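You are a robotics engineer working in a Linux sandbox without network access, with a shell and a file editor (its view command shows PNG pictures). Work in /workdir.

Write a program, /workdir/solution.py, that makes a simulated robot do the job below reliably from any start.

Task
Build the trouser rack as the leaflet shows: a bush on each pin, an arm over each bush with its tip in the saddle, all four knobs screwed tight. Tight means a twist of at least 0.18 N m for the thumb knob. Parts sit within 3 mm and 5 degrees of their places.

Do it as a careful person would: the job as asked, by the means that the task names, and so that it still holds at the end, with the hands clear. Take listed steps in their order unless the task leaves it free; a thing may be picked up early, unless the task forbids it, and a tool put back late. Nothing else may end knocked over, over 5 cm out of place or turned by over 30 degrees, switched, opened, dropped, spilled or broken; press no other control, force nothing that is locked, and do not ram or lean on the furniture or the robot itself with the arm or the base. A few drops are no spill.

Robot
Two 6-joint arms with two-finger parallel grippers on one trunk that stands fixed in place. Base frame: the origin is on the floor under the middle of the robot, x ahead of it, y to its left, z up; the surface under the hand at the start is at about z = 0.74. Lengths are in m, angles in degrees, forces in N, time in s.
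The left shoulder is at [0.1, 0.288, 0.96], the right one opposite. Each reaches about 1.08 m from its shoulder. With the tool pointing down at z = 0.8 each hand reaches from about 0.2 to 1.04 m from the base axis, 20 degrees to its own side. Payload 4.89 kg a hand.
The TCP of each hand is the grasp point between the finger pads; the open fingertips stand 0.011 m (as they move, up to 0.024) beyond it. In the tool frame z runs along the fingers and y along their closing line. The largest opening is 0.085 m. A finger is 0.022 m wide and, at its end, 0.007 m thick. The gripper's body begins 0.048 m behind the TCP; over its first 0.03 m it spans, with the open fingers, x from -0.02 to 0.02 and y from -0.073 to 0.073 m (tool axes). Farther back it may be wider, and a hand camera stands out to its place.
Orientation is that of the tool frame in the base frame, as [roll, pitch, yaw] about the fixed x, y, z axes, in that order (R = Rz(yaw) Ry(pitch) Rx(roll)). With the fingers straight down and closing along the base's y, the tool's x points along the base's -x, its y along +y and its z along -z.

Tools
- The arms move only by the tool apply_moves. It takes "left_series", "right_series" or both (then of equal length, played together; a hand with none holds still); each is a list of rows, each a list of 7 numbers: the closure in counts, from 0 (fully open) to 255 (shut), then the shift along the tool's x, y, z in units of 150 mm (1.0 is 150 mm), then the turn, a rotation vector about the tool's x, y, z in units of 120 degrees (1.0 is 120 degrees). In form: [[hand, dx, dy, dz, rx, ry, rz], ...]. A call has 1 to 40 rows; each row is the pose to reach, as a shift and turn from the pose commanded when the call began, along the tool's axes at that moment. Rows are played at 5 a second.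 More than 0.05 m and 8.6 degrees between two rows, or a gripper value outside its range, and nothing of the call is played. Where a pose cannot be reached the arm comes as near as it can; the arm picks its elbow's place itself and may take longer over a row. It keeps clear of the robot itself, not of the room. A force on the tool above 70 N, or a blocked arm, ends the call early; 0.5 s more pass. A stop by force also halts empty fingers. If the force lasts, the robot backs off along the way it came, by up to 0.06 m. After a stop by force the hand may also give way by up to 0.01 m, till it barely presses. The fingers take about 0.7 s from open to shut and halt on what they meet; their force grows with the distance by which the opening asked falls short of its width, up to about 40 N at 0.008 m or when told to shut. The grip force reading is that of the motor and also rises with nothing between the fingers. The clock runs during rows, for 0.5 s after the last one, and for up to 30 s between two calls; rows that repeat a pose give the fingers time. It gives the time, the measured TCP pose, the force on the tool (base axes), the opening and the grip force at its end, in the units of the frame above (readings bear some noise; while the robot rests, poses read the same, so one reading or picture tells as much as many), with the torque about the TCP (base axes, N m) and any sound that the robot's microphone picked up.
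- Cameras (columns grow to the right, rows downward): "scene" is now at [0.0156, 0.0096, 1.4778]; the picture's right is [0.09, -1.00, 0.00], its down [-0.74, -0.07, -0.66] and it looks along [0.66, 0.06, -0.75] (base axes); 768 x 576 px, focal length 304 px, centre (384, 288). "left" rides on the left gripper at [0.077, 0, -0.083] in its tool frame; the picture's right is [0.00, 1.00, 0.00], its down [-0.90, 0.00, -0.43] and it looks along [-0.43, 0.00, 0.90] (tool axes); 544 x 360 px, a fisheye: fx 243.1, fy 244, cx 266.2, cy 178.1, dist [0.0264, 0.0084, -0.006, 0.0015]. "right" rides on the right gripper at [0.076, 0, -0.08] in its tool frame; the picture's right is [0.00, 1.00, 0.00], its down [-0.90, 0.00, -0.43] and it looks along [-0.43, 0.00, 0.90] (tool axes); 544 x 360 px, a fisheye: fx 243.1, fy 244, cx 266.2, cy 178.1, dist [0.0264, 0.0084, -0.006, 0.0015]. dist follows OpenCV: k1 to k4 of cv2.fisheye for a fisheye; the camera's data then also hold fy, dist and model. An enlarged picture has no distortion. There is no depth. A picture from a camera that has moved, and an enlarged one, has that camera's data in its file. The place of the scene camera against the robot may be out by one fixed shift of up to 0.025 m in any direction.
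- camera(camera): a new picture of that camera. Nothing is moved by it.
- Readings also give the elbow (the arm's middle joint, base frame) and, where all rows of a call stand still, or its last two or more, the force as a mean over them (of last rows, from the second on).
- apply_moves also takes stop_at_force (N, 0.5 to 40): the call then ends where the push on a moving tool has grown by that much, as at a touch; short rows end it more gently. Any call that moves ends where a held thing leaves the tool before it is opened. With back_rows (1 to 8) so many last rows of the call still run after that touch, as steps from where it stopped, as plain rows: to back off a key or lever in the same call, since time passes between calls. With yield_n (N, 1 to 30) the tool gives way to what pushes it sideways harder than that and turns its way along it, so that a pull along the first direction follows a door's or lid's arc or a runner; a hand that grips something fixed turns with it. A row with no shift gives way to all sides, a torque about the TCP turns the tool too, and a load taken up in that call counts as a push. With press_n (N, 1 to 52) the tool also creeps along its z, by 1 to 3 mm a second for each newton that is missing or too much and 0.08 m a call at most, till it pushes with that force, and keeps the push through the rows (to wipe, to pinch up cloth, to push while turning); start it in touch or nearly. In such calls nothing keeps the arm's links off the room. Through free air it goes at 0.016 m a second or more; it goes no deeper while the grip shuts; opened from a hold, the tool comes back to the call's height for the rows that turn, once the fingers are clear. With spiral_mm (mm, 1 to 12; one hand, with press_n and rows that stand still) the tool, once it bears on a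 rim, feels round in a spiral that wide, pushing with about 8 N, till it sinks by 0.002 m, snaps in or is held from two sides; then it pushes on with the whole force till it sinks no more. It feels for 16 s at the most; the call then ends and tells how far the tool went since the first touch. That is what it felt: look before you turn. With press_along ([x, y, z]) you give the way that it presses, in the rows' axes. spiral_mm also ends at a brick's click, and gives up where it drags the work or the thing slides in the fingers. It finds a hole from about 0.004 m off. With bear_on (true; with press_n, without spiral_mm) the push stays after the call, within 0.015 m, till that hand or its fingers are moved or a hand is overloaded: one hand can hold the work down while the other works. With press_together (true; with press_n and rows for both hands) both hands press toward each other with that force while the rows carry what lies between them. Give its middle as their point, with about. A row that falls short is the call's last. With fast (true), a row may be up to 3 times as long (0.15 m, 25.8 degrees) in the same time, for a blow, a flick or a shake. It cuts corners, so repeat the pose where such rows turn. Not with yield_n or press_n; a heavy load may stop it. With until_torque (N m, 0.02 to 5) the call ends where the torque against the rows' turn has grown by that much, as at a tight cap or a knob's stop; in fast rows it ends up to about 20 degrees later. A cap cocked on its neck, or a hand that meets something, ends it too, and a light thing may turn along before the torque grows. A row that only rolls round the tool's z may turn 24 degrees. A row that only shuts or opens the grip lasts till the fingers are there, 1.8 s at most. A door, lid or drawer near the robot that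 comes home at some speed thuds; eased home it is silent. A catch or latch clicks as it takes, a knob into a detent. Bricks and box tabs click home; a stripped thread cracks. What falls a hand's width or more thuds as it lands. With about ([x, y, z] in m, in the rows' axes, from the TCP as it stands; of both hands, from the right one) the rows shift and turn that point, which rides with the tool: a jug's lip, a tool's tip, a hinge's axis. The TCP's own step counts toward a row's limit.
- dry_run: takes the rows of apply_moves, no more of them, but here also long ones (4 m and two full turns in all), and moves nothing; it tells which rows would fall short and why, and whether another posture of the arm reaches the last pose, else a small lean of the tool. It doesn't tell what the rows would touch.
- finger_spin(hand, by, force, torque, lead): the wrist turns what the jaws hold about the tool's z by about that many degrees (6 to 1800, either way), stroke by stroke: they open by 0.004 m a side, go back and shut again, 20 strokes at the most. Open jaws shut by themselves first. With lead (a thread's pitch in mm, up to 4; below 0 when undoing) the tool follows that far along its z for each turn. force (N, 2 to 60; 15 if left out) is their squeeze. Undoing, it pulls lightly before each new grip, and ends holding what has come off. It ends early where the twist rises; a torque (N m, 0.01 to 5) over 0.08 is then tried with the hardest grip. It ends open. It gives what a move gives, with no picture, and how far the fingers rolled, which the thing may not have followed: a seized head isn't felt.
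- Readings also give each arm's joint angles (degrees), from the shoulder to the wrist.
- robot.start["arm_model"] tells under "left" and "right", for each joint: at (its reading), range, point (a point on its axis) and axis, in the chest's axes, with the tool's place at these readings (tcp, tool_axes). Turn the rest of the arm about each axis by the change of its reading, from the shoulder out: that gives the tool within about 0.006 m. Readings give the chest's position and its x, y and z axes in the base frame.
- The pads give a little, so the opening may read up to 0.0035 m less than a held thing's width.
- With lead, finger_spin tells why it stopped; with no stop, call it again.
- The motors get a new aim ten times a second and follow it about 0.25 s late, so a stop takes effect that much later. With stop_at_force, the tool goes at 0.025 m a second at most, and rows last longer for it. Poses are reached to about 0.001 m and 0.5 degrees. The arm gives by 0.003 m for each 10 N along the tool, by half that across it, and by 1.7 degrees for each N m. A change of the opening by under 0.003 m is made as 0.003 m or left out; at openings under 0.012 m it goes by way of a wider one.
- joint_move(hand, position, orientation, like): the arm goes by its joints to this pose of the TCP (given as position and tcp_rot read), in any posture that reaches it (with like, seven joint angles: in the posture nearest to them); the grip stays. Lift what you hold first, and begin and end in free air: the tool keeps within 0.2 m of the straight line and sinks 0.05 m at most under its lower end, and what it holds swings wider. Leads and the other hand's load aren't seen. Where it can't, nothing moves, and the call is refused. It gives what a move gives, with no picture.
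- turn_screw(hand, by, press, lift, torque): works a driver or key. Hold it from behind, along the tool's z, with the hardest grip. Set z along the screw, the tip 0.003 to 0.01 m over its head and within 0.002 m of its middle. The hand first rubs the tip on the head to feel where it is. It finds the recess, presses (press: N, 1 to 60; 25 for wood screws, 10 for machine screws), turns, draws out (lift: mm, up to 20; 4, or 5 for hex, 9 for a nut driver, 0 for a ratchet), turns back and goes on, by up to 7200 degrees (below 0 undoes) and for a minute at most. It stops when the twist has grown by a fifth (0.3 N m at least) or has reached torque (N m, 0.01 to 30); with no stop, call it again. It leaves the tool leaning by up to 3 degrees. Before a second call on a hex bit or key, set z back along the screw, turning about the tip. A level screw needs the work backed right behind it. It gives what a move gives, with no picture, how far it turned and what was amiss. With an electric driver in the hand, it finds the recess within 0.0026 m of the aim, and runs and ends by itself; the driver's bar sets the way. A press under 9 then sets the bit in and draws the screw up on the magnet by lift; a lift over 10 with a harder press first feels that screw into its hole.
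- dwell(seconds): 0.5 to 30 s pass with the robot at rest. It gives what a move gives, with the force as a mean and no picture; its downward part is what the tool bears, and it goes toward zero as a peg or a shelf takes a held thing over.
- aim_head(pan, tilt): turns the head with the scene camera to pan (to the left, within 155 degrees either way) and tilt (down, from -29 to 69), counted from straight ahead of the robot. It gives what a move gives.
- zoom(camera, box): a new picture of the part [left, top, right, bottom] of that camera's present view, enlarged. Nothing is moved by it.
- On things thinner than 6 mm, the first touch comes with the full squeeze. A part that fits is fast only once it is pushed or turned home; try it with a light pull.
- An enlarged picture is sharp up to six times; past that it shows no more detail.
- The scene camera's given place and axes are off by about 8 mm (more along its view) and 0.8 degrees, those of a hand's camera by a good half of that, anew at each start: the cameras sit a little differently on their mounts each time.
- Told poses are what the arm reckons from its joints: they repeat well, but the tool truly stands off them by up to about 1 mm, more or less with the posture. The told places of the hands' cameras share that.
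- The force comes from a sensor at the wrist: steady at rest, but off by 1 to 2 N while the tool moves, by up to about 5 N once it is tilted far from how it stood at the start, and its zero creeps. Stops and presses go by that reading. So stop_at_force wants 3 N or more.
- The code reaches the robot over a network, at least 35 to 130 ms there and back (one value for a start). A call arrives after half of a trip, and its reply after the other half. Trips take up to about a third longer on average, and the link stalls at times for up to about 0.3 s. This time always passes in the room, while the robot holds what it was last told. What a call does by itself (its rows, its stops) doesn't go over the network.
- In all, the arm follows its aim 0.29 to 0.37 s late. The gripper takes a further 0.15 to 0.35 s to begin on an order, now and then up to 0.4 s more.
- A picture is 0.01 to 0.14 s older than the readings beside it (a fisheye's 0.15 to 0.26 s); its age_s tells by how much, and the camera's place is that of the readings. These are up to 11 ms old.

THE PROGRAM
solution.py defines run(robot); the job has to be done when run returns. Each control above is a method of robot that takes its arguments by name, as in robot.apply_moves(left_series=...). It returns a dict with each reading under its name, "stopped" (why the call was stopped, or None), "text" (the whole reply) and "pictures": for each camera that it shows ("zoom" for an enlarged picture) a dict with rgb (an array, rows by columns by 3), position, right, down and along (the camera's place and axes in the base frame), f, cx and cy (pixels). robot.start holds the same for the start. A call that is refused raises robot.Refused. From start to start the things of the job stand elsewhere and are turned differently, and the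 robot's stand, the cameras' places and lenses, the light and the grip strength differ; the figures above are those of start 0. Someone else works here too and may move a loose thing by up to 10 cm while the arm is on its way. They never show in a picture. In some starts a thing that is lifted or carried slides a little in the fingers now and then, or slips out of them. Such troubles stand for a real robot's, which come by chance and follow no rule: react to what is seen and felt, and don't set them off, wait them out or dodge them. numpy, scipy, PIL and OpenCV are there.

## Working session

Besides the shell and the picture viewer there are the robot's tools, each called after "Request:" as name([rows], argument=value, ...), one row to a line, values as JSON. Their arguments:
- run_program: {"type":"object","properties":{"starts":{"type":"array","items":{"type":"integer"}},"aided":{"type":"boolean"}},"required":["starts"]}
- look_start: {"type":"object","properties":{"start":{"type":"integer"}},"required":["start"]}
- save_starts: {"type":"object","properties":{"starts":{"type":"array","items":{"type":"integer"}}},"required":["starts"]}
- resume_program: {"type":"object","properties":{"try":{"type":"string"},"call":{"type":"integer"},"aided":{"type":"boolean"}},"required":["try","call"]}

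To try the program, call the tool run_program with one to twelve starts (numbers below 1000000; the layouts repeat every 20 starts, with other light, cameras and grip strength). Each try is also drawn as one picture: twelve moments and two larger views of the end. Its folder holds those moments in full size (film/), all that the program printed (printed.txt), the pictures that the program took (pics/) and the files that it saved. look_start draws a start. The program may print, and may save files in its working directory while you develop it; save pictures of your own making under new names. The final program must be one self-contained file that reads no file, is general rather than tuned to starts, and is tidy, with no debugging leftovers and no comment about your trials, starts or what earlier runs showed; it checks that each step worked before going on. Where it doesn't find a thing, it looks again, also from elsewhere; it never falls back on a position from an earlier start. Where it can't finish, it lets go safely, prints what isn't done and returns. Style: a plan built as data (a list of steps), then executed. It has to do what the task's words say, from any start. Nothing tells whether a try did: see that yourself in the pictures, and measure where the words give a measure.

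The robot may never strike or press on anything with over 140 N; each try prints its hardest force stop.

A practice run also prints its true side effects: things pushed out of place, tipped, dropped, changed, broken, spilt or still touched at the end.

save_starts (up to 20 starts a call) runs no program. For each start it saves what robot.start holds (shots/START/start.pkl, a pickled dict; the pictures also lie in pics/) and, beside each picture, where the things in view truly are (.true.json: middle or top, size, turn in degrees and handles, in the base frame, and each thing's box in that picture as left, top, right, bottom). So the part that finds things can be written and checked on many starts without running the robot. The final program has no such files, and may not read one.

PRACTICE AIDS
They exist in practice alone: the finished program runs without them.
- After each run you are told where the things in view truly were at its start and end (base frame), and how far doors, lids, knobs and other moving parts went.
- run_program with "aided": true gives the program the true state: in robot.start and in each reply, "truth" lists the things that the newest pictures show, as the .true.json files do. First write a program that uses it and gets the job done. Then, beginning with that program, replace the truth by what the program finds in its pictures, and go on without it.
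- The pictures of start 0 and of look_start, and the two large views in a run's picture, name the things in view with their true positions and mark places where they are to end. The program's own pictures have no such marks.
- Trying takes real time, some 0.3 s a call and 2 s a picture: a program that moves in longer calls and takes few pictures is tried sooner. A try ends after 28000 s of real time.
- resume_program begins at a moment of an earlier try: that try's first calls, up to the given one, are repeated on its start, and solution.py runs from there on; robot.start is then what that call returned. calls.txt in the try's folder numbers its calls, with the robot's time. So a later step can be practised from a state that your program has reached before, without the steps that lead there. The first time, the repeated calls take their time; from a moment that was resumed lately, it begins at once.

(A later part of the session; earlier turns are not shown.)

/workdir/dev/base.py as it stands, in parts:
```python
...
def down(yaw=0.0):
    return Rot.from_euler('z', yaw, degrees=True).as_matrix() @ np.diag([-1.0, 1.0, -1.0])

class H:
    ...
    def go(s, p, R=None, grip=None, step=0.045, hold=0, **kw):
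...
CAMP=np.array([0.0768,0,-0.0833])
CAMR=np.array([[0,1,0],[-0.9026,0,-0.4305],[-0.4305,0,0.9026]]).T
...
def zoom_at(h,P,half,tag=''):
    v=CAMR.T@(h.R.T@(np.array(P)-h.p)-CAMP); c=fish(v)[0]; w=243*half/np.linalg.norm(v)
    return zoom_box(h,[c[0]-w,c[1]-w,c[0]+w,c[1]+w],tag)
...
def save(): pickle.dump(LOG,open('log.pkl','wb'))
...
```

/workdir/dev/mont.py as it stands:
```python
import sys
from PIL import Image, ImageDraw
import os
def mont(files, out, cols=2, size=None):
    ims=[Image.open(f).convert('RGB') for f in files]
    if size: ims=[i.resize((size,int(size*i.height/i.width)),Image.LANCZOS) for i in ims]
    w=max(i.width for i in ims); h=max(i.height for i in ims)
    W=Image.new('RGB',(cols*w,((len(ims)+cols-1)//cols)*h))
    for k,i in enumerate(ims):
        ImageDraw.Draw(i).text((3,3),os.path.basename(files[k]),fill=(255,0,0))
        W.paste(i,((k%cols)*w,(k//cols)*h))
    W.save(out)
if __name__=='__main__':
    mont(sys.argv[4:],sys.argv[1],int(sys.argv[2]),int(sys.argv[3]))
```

```bash
cd /workdir; ls runs/005_start0; f=(runs/005_start0/pics/*zoom.png); echo ${#f[@]}; python3 dev/mont.py /tmp/m.png 6 300 "${f[@]:17:18}"; python3 dev/mont.py /tmp/m2.png 4 400 "${f[@]:0:8}"; python3 -c "
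import pickle,numpy as np
from scipy.spatial.transform import Rotation as Rot
np.set_printoptions(precision=2,suppress=True,linewidth=200)
exec(open('dev/base.py').read())
L=pickle.load(open('runs/005_start0/log.pkl','rb'))
for e in L:
    p=e['pic']; Rc=np.c_[p['right'],p['down'],p['along']]
    print(e['tag'],e['box'],p['rgb'].shape[:2],p['f'],p['cx'],p['cy'],1000*e['R'].T@(p['position']-e['p']),Rot.from_matrix(e['R'].T@Rc@CAMR.T).as_rotvec(degrees=True))
"
```

```text
calls.txt
film
film.png
log.pkl
pics
printed.txt
solution.py
35
fing0 [120, 170, 412, 350] (544, 544) 330.2 272.4 118.4 [ 76.8  -0.3 -82.9] [ 0.   -0.03  0.02]
fing100 [120, 170, 412, 350] (544, 544) 330.2 272.4 118.4 [ 76.8   -0.17 -82.9 ] [ 0.   -0.04  0.12]
fing170 [120, 170, 412, 350] (544, 544) 330.2 272.4 118.4 [ 76.8   -0.17 -82.8 ] [ 0.   -0.03  0.12]
fingz170 [206, 177, 327, 298] (544, 544) 989.9 270.3 5.7 [ 76.8   -0.17 -82.8 ] [ 0.   -0.03  0.12]
fing215 [120, 170, 412, 350] (544, 544) 330.2 272.4 118.4 [ 76.8   -0.17 -82.8 ] [ 0.   -0.03  0.12]
fingz215 [206, 177, 327, 298] (544, 544) 989.9 270.3 5.7 [ 76.8   -0.17 -82.8 ] [ 0.   -0.03  0.12]
fing255 [120, 170, 412, 350] (544, 544) 330.2 272.4 118.4 [ 76.7   -0.17 -82.9 ] [ 0.   -0.04  0.12]
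fingz255 [206, 177, 327, 298] (544, 544) 989.9 270.3 5.7 [ 76.7   -0.17 -82.9 ] [ 0.   -0.04  0.12]
cal [146, 40, 386, 260] (544, 544) 453.9 272.4 342.1 [ 77.08  -0.25 -83.46] [-0.05 -0.02  0.05]
cal [146, 40, 386, 260] (544, 544) 453.9 272.4 342.1 [ 76.7   -0.18 -83.23] [-0.01  0.03  0.04]
cal [146, 40, 386, 260] (544, 544) 453.9 272.4 342.1 [ 77.     0.09 -83.5 ] [ 0.07 -0.    0.05]
cal [146, 40, 386, 260] (544, 544) 453.9 272.4 342.1 [ 76.66   0.2  -83.17] [-0.07  0.01  0.09]
cal [146, 40, 386, 260] (544, 544) 453.9 272.4 342.1 [ 76.67   0.05 -83.57] [-0.02  0.02  0.05]
cal [146, 40, 386, 260] (544, 544) 453.9 272.4 342.1 [ 76.62  -0.07 -83.31] [-0.01  0.01  0.04]
cal [146, 40, 386, 260] (544, 544) 453.9 272.4 342.1 [ 76.75  -0.06 -83.27] [-0.07 -0.01  0.04]
cal [146, 40, 386, 260] (544, 544) 453.9 272.4 342.1 [ 76.99  -0.35 -83.49] [-0.07 -0.02  0.06]
cal [146, 40, 386, 260] (544, 544) 453.9 272.4 342.1 [ 77.07  -0.11 -83.29] [-0.04 -0.07 -0.  ]
pin [227, 29, 307, 109] (544, 544) 1334.1 266.7 931.0 [ 77.24  -0.15 -83.3 ] [-0.06 -0.06  0.1 ]
pin [231, 162, 300, 231] (544, 544) 1877.7 277.6 126.1 [ 76.67  -0.05 -83.2 ] [-0.07 -0.01  0.05]
pin [235, 152, 298, 215] (544, 544) 2029.3 269.2 225.8 [ 76.48  -0.12 -83.09] [-0.05  0.02  0.03]
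saddle [218, 23, 309, 114] (544, 544) 1160.9 287.1 855.6 [ 76.71   0.01 -83.27] [-0.    0.05  0.09]
saddle [227, 157, 306, 236] (544, 544) 1631.0 269.7 144.9 [ 76.59  -0.38 -83.43] [-0.09  0.02  0.07]
saddle [231, 147, 302, 218] (544, 544) 1835.3 269.5 237.8 [ 76.74   0.12 -83.3 ] [-0.03  0.04  0.04]
bush [228, 34, 302, 107] (544, 544) 1473.8 280.2 984.5 [ 76.45  -0.29 -83.07] [-0.04  0.   -0.01]
bush [235, 165, 298, 228] (544, 544) 2029.3 269.7 115.4 [ 76.65   0.01 -83.07] [-0.    0.03  0.02]
bush [239, 154, 295, 211] (544, 544) 2029.3 265.0 234.7 [ 76.43   0.28 -82.9 ] [0.06 0.07 0.08]
knob [227, 28, 307, 109] (544, 544) 1314.2 266.7 925.2 [ 76.65  -0.28 -83.17] [-0.06 -0.05  0.09]
knob [231, 162, 301, 231] (544, 544) 1848.1 273.3 128.4 [ 76.8   -0.05 -83.2 ] [-0.07 -0.05  0.07]
knob [236, 152, 298, 214] (544, 544) 2029.3 265.0 230.0 [ 76.72   0.05 -83.44] [-0.01  0.02  0.04]
eye [202, 5, 329, 133] (544, 544) 803.1 274.7 693.7 [ 76.89  -0.15 -83.63] [-0.06 -0.06  0.07]
eye [210, 141, 321, 252] (544, 544) 1139.6 275.4 179.9 [ 76.82  -0.15 -83.24] [-0.07  0.02  0.06]
eye [216, 133, 316, 232] (544, 544) 1285.3 272.8 247.3 [ 76.45   0.19 -83.04] [-0.    0.    0.08]
tip [201, 3, 329, 131] (544, 544) 795.9 276.9 699.3 [ 76.7   -0.17 -83.4 ] [ 0.    0.04 -0.  ]
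tip [212, 142, 322, 252] (544, 544) 1149.5 267.7 176.7 [ 76.65  -0.21 -82.97] [-0.07 -0.01  0.1 ]
tip [217, 134, 315, 233] (544, 544) 1306.1 272.8 241.6 [ 76.49   0.08 -83.06] [-0.    0.03  0.02]
```

View /tmp/m.png

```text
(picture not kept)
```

View /tmp/m2.png

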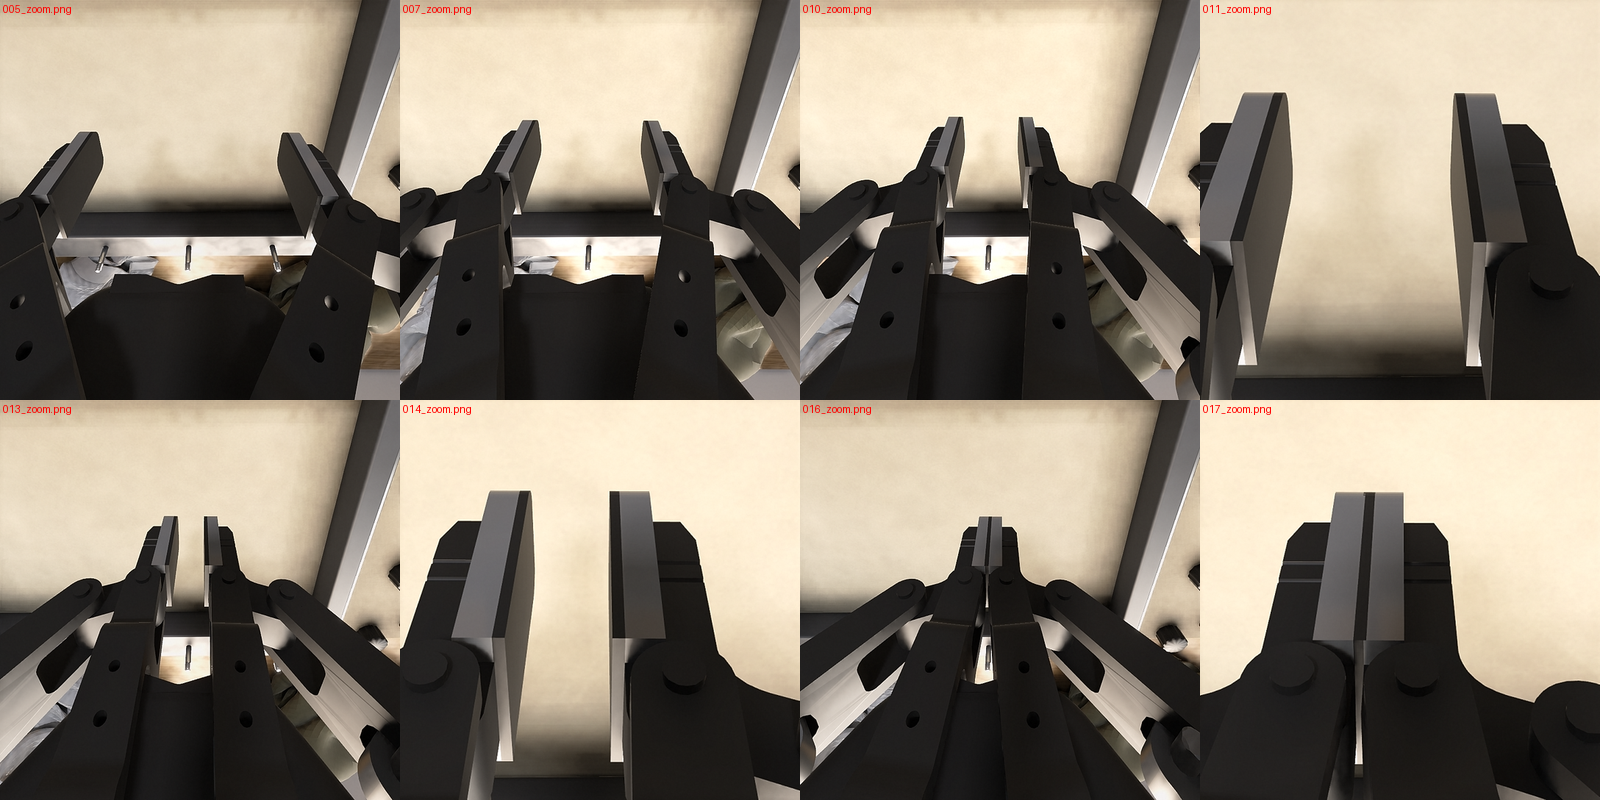

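```bash
cd /workdir
cat > dev/vis0.py <<'EOF'
import numpy as np, cv2, pickle
from scipy.spatial.transform import Rotation as Rot
from scipy.optimize import least_squares
from scipy.ndimage import map_coordinates
np.set_printoptions(precision=3,suppress=True,linewidth=200)
exec(open('/workdir/dev/base.py').read())
def unit(v): return v/np.linalg.norm(v,axis=-1,keepdims=True)
def rot(v): return Rot.from_rotvec(v).as_matrix()
def basis(a):
    u=unit(np.cross(a,[0,1.,0] if abs(a[1])<0.9 else [1.,0,0])); return u,np.cross(a,u)
class Cyl:
    def __init__(s,a,b,r,rims=(0,1),sides=True,solid=True,n=48):
        s.a=np.array(a,float); s.b=np.array(b,float); s.r=r; s.rims=rims; s.sides=sides; s.solid=solid; s.n=n
        s.L=np.linalg.norm(s.b-s.a); s.w=(s.b-s.a)/s.L
    def edges(s,eye):
        u,v=basis(s.w); t=np.linspace(0,2*np.pi,s.n,endpoint=False)[:,None]; P=[];T=[]
        for k in s.rims:
            P.append((s.a,s.b)[k]+s.r*(np.cos(t)*u+np.sin(t)*v)); T.append(-np.sin(t)*u+np.cos(t)*v)
        if s.sides:
            e=eye-s.a; e=e-(e@s.w)*s.w; d=max(np.linalg.norm(e),s.r*1.0001); e=unit(e); c=s.r/d
            for sg in (-1,1):
                o=s.r*(c*e+sg*np.sqrt(1-c*c)*np.cross(s.w,e)); k=np.linspace(0.08,0.92,12)[:,None]
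                P.append(s.a+o+k*(s.b-s.a)); T.append(np.tile(s.w,(12,1)))
        return np.vstack(P),np.vstack(T)
    def hit(s,eye,D,eps):
        o=eye-s.a; oz=o@s.w; dz=D@s.w; o=o-oz*s.w; d=D-dz[:,None]*s.w
        A=(d*d).sum(1)+1e-18; B=d@o; disc=B*B-A*(o@o-(s.r-eps)**2); q=np.sqrt(np.maximum(disc,0))
        dz=np.where(abs(dz)<1e-12,1e-12,dz); z0=(eps-oz)/dz; z1=(s.L-eps-oz)/dz
        lo=np.maximum((-B-q)/A,np.minimum(z0,z1)); hi=np.minimum((-B+q)/A,np.maximum(z0,z1))
        return np.where((disc>0)&(lo<hi)&(hi>0),lo,np.inf)
class Box:
    solid=True
    def __init__(s,lo,hi,n=(12,12,4)): s.lo=np.minimum(lo,hi); s.hi=np.maximum(lo,hi); s.n=n
    def edges(s,eye):
        P=[];T=[]
        for ax in range(3):
            i,j=[k for k in range(3) if k!=ax]; n=s.n[ax]
            for a in (s.lo[i],s.hi[i]):
                for b in (s.lo[j],s.hi[j]):
                    p=np.zeros((n,3)); p[:,i]=a; p[:,j]=b; p[:,ax]=s.lo[ax]+(np.arange(n)+.5)/max(n,1)*(s.hi[ax]-s.lo[ax]); P.append(p); T.append(np.tile(np.eye(3)[ax],(n,1)))
        return np.vstack(P),np.vstack(T)
    def hit(s,eye,D,eps):
        D=np.where(abs(D)<1e-12,1e-12,D); a=(s.lo+eps-eye)/D; b=(s.hi-eps-eye)/D
        lo=np.minimum(a,b).max(1); hi=np.maximum(a,b).min(1)
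        return np.where((lo<hi)&(hi>0),lo,np.inf)
def first(body,eye,P,eps=1e-4): return np.min([b.hit(eye,P-eye,eps) for b in body if b.solid],0)
def proj(cam,P):
    R,p,f,cx,cy=cam; v=(P-p)@R; return np.c_[cx+f*v[:,0]/v[:,2],cy+f*v[:,1]/v[:,2]]
def alledges(body,eye):
    e=[b.edges(eye) for b in body]; return np.vstack([a for a,_ in e]),np.vstack([b for _,b in e])
def search(img,uv,n,rng,pol):
    k=np.arange(-rng,rng+.01,0.5); xy=uv[:,None]+k[None,:,None]*n[:,None]
    t=np.c_[-n[:,1],n[:,0]]; pr=0
    for o in (-2,0,2):
        q=(xy+o*t[:,None]).astype(np.float32); pr=pr+cv2.remap(img,q[...,0],q[...,1],cv2.INTER_LINEAR,borderMode=cv2.BORDER_REPLICATE)/3
    g=np.linalg.norm(np.gradient(pr,axis=1),axis=2)*2
    i=np.argmax(g[:,1:-1]*np.exp(-.5*(k[1:-1]/rng)**2),1)+1; r=np.arange(len(uv)); a,b,c=g[r,i-1],g[r,i],g[r,i+1]
    return k[i]+0.5*np.clip(0.5*(a-c)/np.minimum(a-2*b+c,-1e-6),-1,1), np.where((b>=a)&(b>=c),b,0)
def gfit(x0,items,sig,ranges=(20,10,5,3),outline_only=False,minc=5,draw=None):
    """items(x)-> list of (img, cam in object frame, body)"""
    x=np.array(x0,float); x0=x.copy(); sig=np.array(sig,float)
    for rg in ranges:
        obs=[]
        for it in items(x):
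            img,cam,body=it[:3]
            eye=cam[1]; P,T=alledges(body,eye); uv=proj(cam,P); sd=unit(np.cross(T,P-eye))
            t=unit(proj(cam,P+1e-4*T)-uv); n=np.c_[-t[:,1],t[:,0]]
            ok=(first(body,eye,P)>1)&(uv>4).all(1)&(uv[:,0]<img.shape[1]-4)&(uv[:,1]<img.shape[0]-4)&((P-eye)@cam[0][:,2]>0.01)
            if outline_only: ok&=np.isinf(first(body,eye,P+4e-4*sd))|np.isinf(first(body,eye,P-4e-4*sd))
            if len(it)>3: ok&=it[3](P,uv)
            if not ok.any(): obs.append((np.zeros(0,int),np.zeros((0,2)),np.zeros((0,2)))); continue
            d,g=search(img,uv[ok],n[ok],rg,0); idx=np.flatnonzero(ok)[g>minc]
            obs.append((idx,(uv[ok]+d[:,None]*n[ok])[g>minc],n[idx]))
        def res(z,split=False):
            out=[((proj(it[1],alledges(it[2],it[1][1])[0][idx])-q)*n).sum(1) for it,(idx,q,n) in zip(items(x0+z*sig),obs)]
            return out if split else np.concatenate(out+[z*0.3])
        s=least_squares(res,(x-x0)/sig,loss='cauchy',f_scale=max(0.5,rg/5),diff_step=None,max_nfev=12); x=x0+s.x*sig
    rs=res(s.x,True)
    if draw:
        ims=[]
        for it,(idx,q,n),r in zip(items(x),obs,rs):
            im=np.clip(it[0],0,255).astype(np.uint8).copy()
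            for p,e in zip(proj(it[1],alledges(it[2],it[1][1])[0][idx]),r): cv2.circle(im,(int(p[0]*16),int(p[1]*16)),20,(0,255,0) if abs(e)<1 else (255,0,0),-1,cv2.LINE_AA,4)
            ims.append(im)
        tile(ims,draw)
    return x,rs
def tile(ims,out,cols=3,size=None):
    if size: ims=[cv2.resize(i,(size,int(size*i.shape[0]/i.shape[1])),interpolation=cv2.INTER_AREA) for i in ims]
    h=max(i.shape[0] for i in ims); w=max(i.shape[1] for i in ims); cols=min(cols,len(ims))
    W=np.zeros((h*((len(ims)+cols-1)//cols),w*cols,3),np.uint8)
    for k,i in enumerate(ims): W[k//cols*h:k//cols*h+i.shape[0],k%cols*w:k%cols*w+i.shape[1]]=i
    cv2.imwrite(out,W[...,::-1])
EOF
cat > dev/ba.py <<'EOF'
from vis0 import *
L=pickle.load(open('/workdir/runs/005_start0/log.pkl','rb'))
for e in L: e['img']=cv2.GaussianBlur(e['pic']['rgb'].astype(np.float32),(0,0),0.8)
def cam(e,m,R=np.eye(3),t=np.zeros(3),mode='told'):
    p=e['pic']
    if mode=='told':
        Rt=Rot.from_matrix(np.c_[p['right'],p['down'],p['along']]@CAMR.T).as_matrix(); pt=p['position']-Rt@CAMP
    else: Rt,pt=e['R'],e['p']
    return (R.T@Rt@rot(m[3:6])@CAMR,R.T@(pt+Rt@(CAMP+m[:3])-t),p['f'],p['cx']-0.5,p['cy']-0.5)
if __name__=='__main__':
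  S=[e for e in L if e['tag'] in('cal','bush')]
  for mode in ('told','read'):
    def bush(d): return [Cyl([0,0,0],[0,0,d[0]],d[1]),Cyl([0,0,d[0]-.0005],[0,0,d[2]],d[3],rims=(1,)),Cyl([0,0,0],[0,0,d[2]],d[4],rims=(1,),sides=False,solid=False)]
    def items(x): return [(e['img'],cam(e,x,t=x[6:9],mode=mode),bush(x[9:])) for e in S]
    x=np.r_[np.zeros(6),0.632,0.364,0.748,0.004,0.011,0.017,0.007,0.0033]
    x,rs=gfit(x,lambda x:items(x)[:9],[.005]*3+[.01]*3+[.003]*3+[1e-6]*5,(25,20,10,5),outline_only=True)
    x,rs=gfit(x,items,[.005]*3+[.01]*3+[.003]*3+[1e-3]*5,(12,8,5,4),draw='/tmp/m.png')
    print(mode,x[:3]*1000,np.degrees(x[3:6]),x[6:]*1000,np.array([np.median(abs(r)) for r in rs]))
    for e in S[9:]:
        y,r=gfit(x[6:],lambda y:[(e['img'],cam(e,x,t=y[:3],mode=mode),bush(y[3:]))],[.001,.001,1e-6]+[1e-3]*5,(8,4,2))
        print(y*1000,np.median(abs(r[0])))
EOF
cd dev; time python3 ba.py
```

```text
told [ -8.946   6.345 -46.544] [ 1.436  4.091 -8.352] [626.676 371.629 745.077   0.054  13.691  19.406   3.844   3.831] [0.383 0.148 0.585 0.809 1.215 1.199 0.605 0.372 0.435 0.671 0.612 0.619]
[626.583 371.263 745.077   0.041  13.101  19.45    3.504   3.568] 0.30748155221474227
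[626.467 371.77  745.077   0.002  13.994  19.249   4.09    4.076] 0.10433822809329454
[626.755 371.99  745.077   0.054  13.691  19.07    4.112   4.124] 0.20662913564772256
read [-7.102  7.196 -0.413] [ 1.141  2.005 -2.19 ] [631.204 364.11  747.935   2.191  11.104  16.638   3.198   3.211] [0.31  0.215 0.374 0.238 0.361 0.685 0.549 0.81  0.416 0.63  0.766 0.789]
[631.339 364.065 747.935   3.911  10.844  15.131   3.198   3.146] 0.061950283658089245
[631.43  364.342 747.935   2.12   11.158  16.415   3.062   3.056] 0.1507585987490233
[631.251 363.641 747.935   1.982  11.124  16.369   3.33    3.256] 0.16180642059951159
real	0m17.317s
user	0m28.149s
sys	0m0.486s
```

```bash
cd /workdir/dev; export OMP_NUM_THREADS=1 OPENBLAS_NUM_THREADS=1; cat > ba2.py <<'EOF'
from ba import *
S=[e for e in L if e['tag'] in('cal','bush')]
ang=np.linspace(0,2*np.pi,24,endpoint=False); DIR=np.c_[np.cos(ang),np.sin(ang)]
def bush(d): return [Cyl([0,0,0],[0,0,d[0]],d[1]),Cyl([0,0,d[0]-.0005],[0,0,d[2]],d[3],rims=(1,)),Cyl([0,0,0],[0,0,d[2]],d[4],rims=(1,),sides=False,solid=False)]
for e in S:
    im=e['img']; m=((im[...,2]-im[...,0])>22).astype(np.uint8); n,lab,st,ce=cv2.connectedComponentsWithStats(m)
    uv=proj(cam(e,np.zeros(6)),np.array([[.632,.364,.756]]))[0]
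    k=min([k for k in range(1,n) if st[k,4]>400],key=lambda k:np.linalg.norm(ce[k]-uv)); yy,xx=np.nonzero(lab==k)
    e['sup']=(np.c_[xx,yy]@DIR.T).max(0)
for mode in ('read','told'):
    d0=[0.004,0.011,0.017,0.007,0.0033]; P=alledges(bush(d0),np.array([1.,0,1]))[0]
    f=lambda x:np.concatenate([((proj(cam(e,x,t=x[6:9],mode=mode),P)@DIR.T).max(0)-e['sup'])/e['pic']['f']*150 for e in S])
    s=least_squares(f,np.r_[np.zeros(6),0.632,0.364,0.748],x_scale=1e-3); x=s.x
    print(mode,x[:3]*1000,np.degrees(x[3:6]),x[6:]*1000,s.fun.reshape(len(S),-1).std(1))
    x=np.r_[x,d0]
    for e in S[9:]:
        y,r=gfit(x[6:],lambda y:[(e['img'],cam(e,x,t=y[:3],mode=mode),bush(y[3:]))],[.001,.001,1e-6]+[1e-3]*5,(10,8,4,2),minc=2)
        print(y*1000,np.median(abs(r[0])))
np.save('m0.npy',x[:6])
tile([e['pic']['rgb'] for e in S[:9]],'/tmp/m.png',size=420)
EOF
time python3 ba2.py
```

```text
read [-1.822  5.728  0.632] [ 0.374  0.401 -0.106] [632.535 364.136 748.512] [0.117 0.123 0.129 0.178 0.094 0.159 0.252 0.139 0.223 0.089 0.225 0.085]
[632.585 364.248 748.512   4.676  10.987  16.227   7.064   3.367] 0.13558482339800587
[632.766 363.933 748.512   4.053  11.014  16.754   6.997   3.339] 0.17088862602460703
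[632.615 364.006 748.512   4.042  11.037  16.696   7.012   3.335] 0.12594550516789788
told [-1.338  6.268  0.269] [ 0.519  0.267 -0.052] [632.683 364.174 748.565] [0.119 0.12  0.166 0.057 0.107 0.161 0.211 0.205 0.214 0.058 0.163 0.073]
[632.733 364.261 748.565   4.823  10.989  16.04    7.081   3.375] 0.13085151699016181
[632.822 364.074 748.565   4.089  11.036  16.736   7.014   3.344] 0.22651060168012696
[632.723 363.948 748.565   4.043  11.045  16.69    7.019   3.337] 0.16666056536765025
real	0m1.988s
user	0m1.537s
sys	0m0.312s
```

View /tmp/m.png

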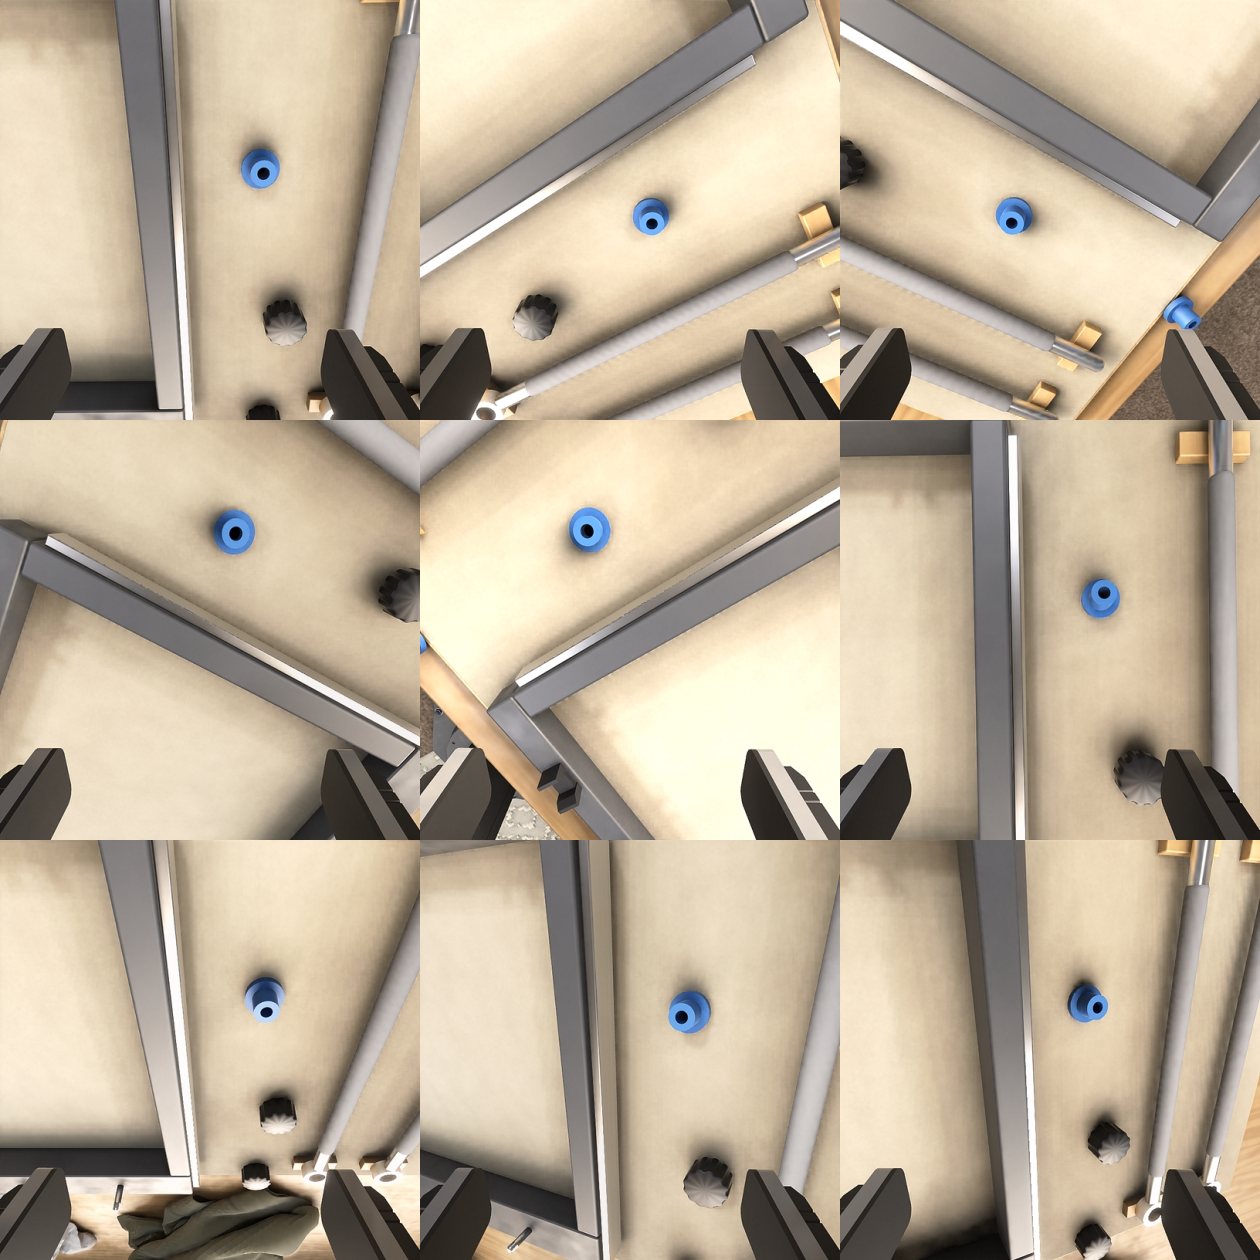

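```bash
cd /workdir/dev; export OMP_NUM_THREADS=1 OPENBLAS_NUM_THREADS=1; cat > geo.py <<'EOF'
from ba import *
m=np.load('m0.npy'); RF=rot([0,0,np.radians(1.13)]); TF=np.array([0.6826,0.1151,0.7485])
def ray(e,uv,R=RF,t=TF):
    Rc,p,f,cx,cy=cam(e,m,R,t); return p,unit(Rc@np.array([(uv[0]-cx)/f,(uv[1]-cy)/f,1]))
def tri(*a):
    A=0;b=0
    for e,uv in a:
        p,d=ray(e,uv); M=np.eye(3)-np.outer(d,d); A=A+M; b=b+M@p
    return np.linalg.solve(A,b)*1000
def onz(e,uv,z): p,d=ray(e,uv); return (p+d*(z-p[2])/d[2])*1000
C=L[17:]
def M(x,y): return C[int(y//300)*6+int(x//300)],((x%300)*544/300,(y%300)*544/300)
if __name__=='__main__':
    print('pin top',tri(M(117.5,162.5),M(413.5,192.5),M(719,213.5)))
    print('saddle corners',tri(M(950,115),M(1239,139)),tri(M(956,205),M(1246,214)),tri(M(1091,112),M(1392,137)),tri(M(1091,203),M(1392,213)))
    print('saddle inner top',tri(M(969,205),M(1261,214)),tri(M(1079,203),M(1377,213)))
    print('saddle floor',tri(M(990,125),M(1282,110)),tri(M(1060,124),M(1357,108)))
    print('eye',tri(M(135.5,811),M(433,799),M(777,766)),'tip',tri(M(1028,692),M(1324,683),M(1558,755)))
    print('sleeve ends',onz(*M(131,627),0.020),onz(*M(428,643),0.020),onz(*M(1035,865),0.020),onz(*M(1328,843),0.020))
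    print('rest',onz(*M(962,748),0.008),onz(*M(1101,800),0.008),tri(M(962,748),M(1247,712)))
    print('knob top',tri(M(1018,452),M(1316,476)))
    for z in (0.03,):
        print('rail',onz(*M(150,46),z),onz(*M(150,267),z),onz(*M(500,11),z),onz(*M(500,203),z),onz(*M(1150,101),z),onz(*M(1150,211),z),onz(*M(1450,76),z),onz(*M(1450,170),z))
EOF
python3 geo.py
```

```text
pin top [132.078 135.125  54.043]
saddle corners [-147.115  123.265   46.766] [-133.126  123.189   46.704] [-147.017  147.085   46.712] [-132.932  147.075   46.703]
saddle inner top [-133.076  125.568   46.696] [-132.983  144.792   46.727]
saddle floor [-146.132  128.893   35.04 ] [-146.031  141.701   34.535]
eye [134.66  315.387  19.944] tip [-148.548  315.129   15.536]
sleeve ends [ 94.547 315.828  20.   ] [ 94.662 315.541  20.   ] [-107.192  315.62    20.   ] [-107.256  315.056   20.   ]
rest [-137.372  295.939    8.   ] [-123.182  334.885    8.   ] [-137.424  295.576    7.203]
knob top [ 56.232 270.208  17.16 ]
rail [114.277 140.187  30.   ] [149.625 139.529  30.   ] [115.356 147.834  30.   ] [149.377 147.831  30.   ] [-149.719  159.055   30.   ] [-130.399  159.813   30.   ] [-149.62   157.454   30.   ] [-130.93  157.94   30.  ]
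```

```bash
cd /workdir/dev; export OMP_NUM_THREADS=1 OPENBLAS_NUM_THREADS=1
cat > geo2.py <<'EOF'
from geo import *
def tray(e,uv):
    p=e['pic']; Rc=rot(m[3:6])@CAMR; return CAMP+m[:3],Rc@np.array([(uv[0]-p['cx'])/p['f'],(uv[1]-p['cy'])/p['f'],1])
def F(x,y,X=0.011):
    e=L[int(y//400)*4+int(x//400)]; p,d=tray(e,((x%400)*1.36,(y%400)*1.36)); return (p+d*(X-p[0])/d[0])*1000
for n,pts in (('215',[(490,491),(531,491),(452,637),(504,638),(610,491),(649,491),(611,638),(665,638)]),('170',[(1244,93),(1286,93),(1243,241),(1454,93),(1495,94),(1473,242),(1527,243)]),('0',[(80,131),(97,132),(48,196),(282,133),(298,133),(322,198)])):
    print(n,*[F(*p) for p in pts])
print(F(513,762,-.011),F(611,762,-.011),F(1257,365,-.011),F(1466,365,-.011))
def arm(d): return [Cyl([0,0,-d[0]],[0,0,d[0]],d[1]),Cyl([0,0,-d[0]],[0,0,d[0]],d[2],rims=(1,),sides=False,solid=False),Cyl([-.012,0,0],[-.283,0,0],d[3],rims=()),Cyl([-.012,0,0],[-.04,0,0],d[3],rims=()),Cyl([-d[5],0,0],[-.05,0,0],d[4],rims=(0,))]
for e in C[12:15]:
    y,r=gfit([.1347,.3154,.014,.006,.0125,.0073,.006,.007,.04],lambda y:[(e['img'],cam(e,m,RF,TF+RF@y[:3]),arm(y[3:]))],[.001,.001,1e-6]+[1e-3]*6,(8,6,4,2),minc=3)
    print(y*1000,np.median(abs(r[0])))
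for e in C[9:12]:
    y,r=gfit([.0562,.2702,0,.017,.0135],lambda y:[(e['img'],cam(e,m,RF,TF+RF@y[:3]),[Cyl([0,0,0],[0,0,y[3]],y[4])])],[.001,.001,1e-6]+[1e-3]*2,(20,15,15),minc=3,outline_only=True)
    print(y*1000,np.median(abs(r[0])))
e=C[9]; g=e['img'].mean(2); mk=(g<80).astype(np.uint8); c=max(cv2.findContours(mk,cv2.RETR_EXTERNAL,cv2.CHAIN_APPROX_NONE)[0],key=len)[:,0]
P=np.array([onz(e,q,0.0165) for q in c]); r=np.linalg.norm(P-P.mean(0),axis=1); print(np.percentile(r,[2,25,50,75,98]))
EOF
python3 geo2.py
```

```text
215 [ 11.    -12.629  19.801] [11.    -5.835 19.873] [ 11.    -12.454 -14.015] [ 11.     -6.    -14.122] [11.     7.261 20.011] [11.    13.727 20.079] [ 11.      7.216 -13.99 ] [ 11.     13.888 -13.923]
170 [ 11.    -20.126  19.105] [ 11.    -13.199  19.178] [ 11.    -13.428 -14.711] [11.    14.519 19.469] [11.    21.253 19.233] [ 11.     14.82  -14.598] [ 11.     21.422 -14.702]
0 [ 11.    -48.577   6.809] [ 11.    -40.641   6.134] [ 11.    -42.724 -28.257] [11.    41.849  6.238] [11.    48.967  6.311] [ 11.     44.339 -28.16 ]
[-11.     -5.969 -14.152] [-11.      7.394 -14.021] [-11.    -13.517 -14.694] [-11.     14.861 -14.416]
[134.53  315.498  14.      8.079  12.419   7.377   6.04    6.17   40.264] 0.14510007039714817
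[134.947 315.244  14.      6.076  12.546   7.412   5.932   6.767  40.37 ] 0.12593848403613628
[135.13  314.769  14.      6.104  12.477   7.429   5.929   6.025  40.152] 0.11887622744333733
[ 56.731 270.081   0.     16.99   13.552] 3.4605086566354397
[ 57.72  270.063   0.     14.511  13.879] 1.4354621000815087
[ 56.871 268.452   0.     14.954  14.02 ] 0.7203375909681076
[10.204 12.67  13.284 13.943 15.533]
```

```bash
cd /workdir
cat > dev/exp1.py <<'EOF'
np.set_printoptions(precision=4,suppress=True,linewidth=200)
RF=Rot.from_euler('z',1.13,degrees=True).as_matrix(); TF=np.array([0.6826,0.1151,0.7485])
def W(x,y,z): return TF+RF@np.array([x,y,z])/1000
def rep(h,tag):
    r=h.last; s=h.side
    extra=[l for l in r['text'].split('\n') if not l.startswith(('left','right','chest','head','clock'))]
    print(tag,r['clock'],(RF.T@(h.p-TF)*1000).round(1),r[s+'_tcp_rot'],'F',r[s+'_contact_force'],'T',r[s+'_ft_torque'],r[s+'_finger_gap'],r[s+'_grasp_force'],r['stopped'],extra)
def tr(h,name):
    for t in h.last['truth']:
        if name in t['name'] and np.linalg.norm(np.array(t['centre'])-h.p)<0.12: print('   ',name,(RF.T@(t['centre']-TF)*1000).round(1),t['yaw'],t['tilt'])
def fine(h,p,R=None):
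    h.go(p,R); h.go(p,R)
def sz(robot,P,half=0.08):
    c=robot.start['pictures'].get('scene') or dict(position=np.array([0.0156, 0.0096, 1.4778]),right=[0.0936, -0.9956, 0.0],down=[-0.7442, -0.07, -0.6643],along=[0.6614, 0.0622, -0.7475],f=304.5)
    v=(P-c['position'])@np.c_[c['right'],c['down'],c['along']]; u=384+c['f']*v[0]/v[2]; w=288+c['f']*v[1]/v[2]; k=c['f']*half/v[2]
    robot.zoom(camera='scene',box=[int(u-k),int(w-k*.75),int(u+k),int(w+k*.75)])
def inhand(h,tag,x=0,z=0.02,half=0.035): zoom_at(h,h.p+h.R@[x,0,z],half,tag)
EOF
cat dev/base.py dev/exp1.py > solution.py; cat >> solution.py <<'EOF'
def run(robot):
    L=H(robot,'left'); R=H(robot,'right'); D=down(1.13)
    R.go([0.5,-0.5,1.05],down())
    b=np.array([0.6326,0.3641,0.7485])
    L.go(b+[0,0,0.07],D,grip=160); fine(L,b+[0,0,0.05],D); inhand(L,'pre')
    fine(L,b+[0,0,0.029],D); rep(L,'at'); inhand(L,'at')
    L.go(L.p,grip=255); rep(L,'shut')
    L.go(L.p+[0,0,0.07]); rep(L,'up'); inhand(L,'held'); sz(robot,L.p+[0,0,.05],0.15)
    fine(L,W(132,135,54+29+4),D); rep(L,'over'); inhand(L,'over')
    L.go(W(132,135,30+29-3),stop_at_force=5); rep(L,'down'); inhand(L,'down')
    L.go(L.p,grip=160); rep(L,'open'); L.go(L.p+[0,0,0.05]); inhand(L,'after',z=0.06); L.go(L.p+[0,0,.01]); tr(L,'bush')
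    d=55
    L.go(W(134.8-d,315.3,80),D); fine(L,W(134.8-d,315.3,60),D); inhand(L,'pre',x=-.02,z=.04,half=0.07)
    fine(L,W(134.8-d,315.3,4+23.5),D); rep(L,'at')
    L.go(L.p,grip=255); rep(L,'shut')
    L.go(L.p+[0,0,0.07],hold=3); rep(L,'up'); inhand(L,'held',x=-.02,half=0.07); inhand(L,'held',x=-.055,z=.013,half=.025); sz(robot,L.p+[-0.05,0,.05],0.2)
    fine(L,W(132-d,135,54+6+13.5+4),D); rep(L,'over'); tr(L,'arm'); inhand(L,'over',x=-.055,z=.02,half=.025)
    fine(L,W(132-d,135,46.6+6+13.5+2),D); rep(L,'over'); inhand(L,'over',x=-.055,z=.02,half=.025)
    L.go(W(132-d,135,40+13.5-3),stop_at_force=4); rep(L,'down'); inhand(L,'down',x=-.055,z=.02,half=.025)
    L.go(L.p,hold=5,press_n=8,spiral_mm=3); rep(L,'spiral'); inhand(L,'spiral',x=-.055,z=.02,half=.025)
    L.go(L.p,grip=160); rep(L,'open'); L.go(L.p+[0,0,0.05]); inhand(L,'after',x=-.055,z=0.06); L.go(L.p+[0,0,.01]); tr(L,'arm')
    k=W(56.5,270.1,0)
    L.go(k+[0,0,0.1],D,grip=110); fine(L,k+[0,0,0.05],D); inhand(L,'pre')
    fine(L,k+[0,0,0.026],D); rep(L,'at'); inhand(L,'at')
    L.go(L.p,grip=255); rep(L,'shut')
    L.go(L.p+[0,0,0.07]); rep(L,'up'); inhand(L,'held')
    fine(L,W(132,135,54+26+4),D); rep(L,'over'); inhand(L,'over')
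    L.go(W(132,135,44+26),stop_at_force=4); rep(L,'down'); inhand(L,'down')
    for by in (720,1800,1800):
        L.last=robot.finger_spin(hand='left',by=by,lead=1.0,torque=0.3); rep(L,'spin'); tr(L,'knob'); inhand(L,'spin')
    L.go(L.p+[0,0,0.05],grip=110); inhand(L,'after',z=0.06); L.go(L.p+[0,0,.1]); tr(L,'knob'); sz(robot,W(0,135,40),0.2)
    save()
EOF
```

```text
(no output)
```

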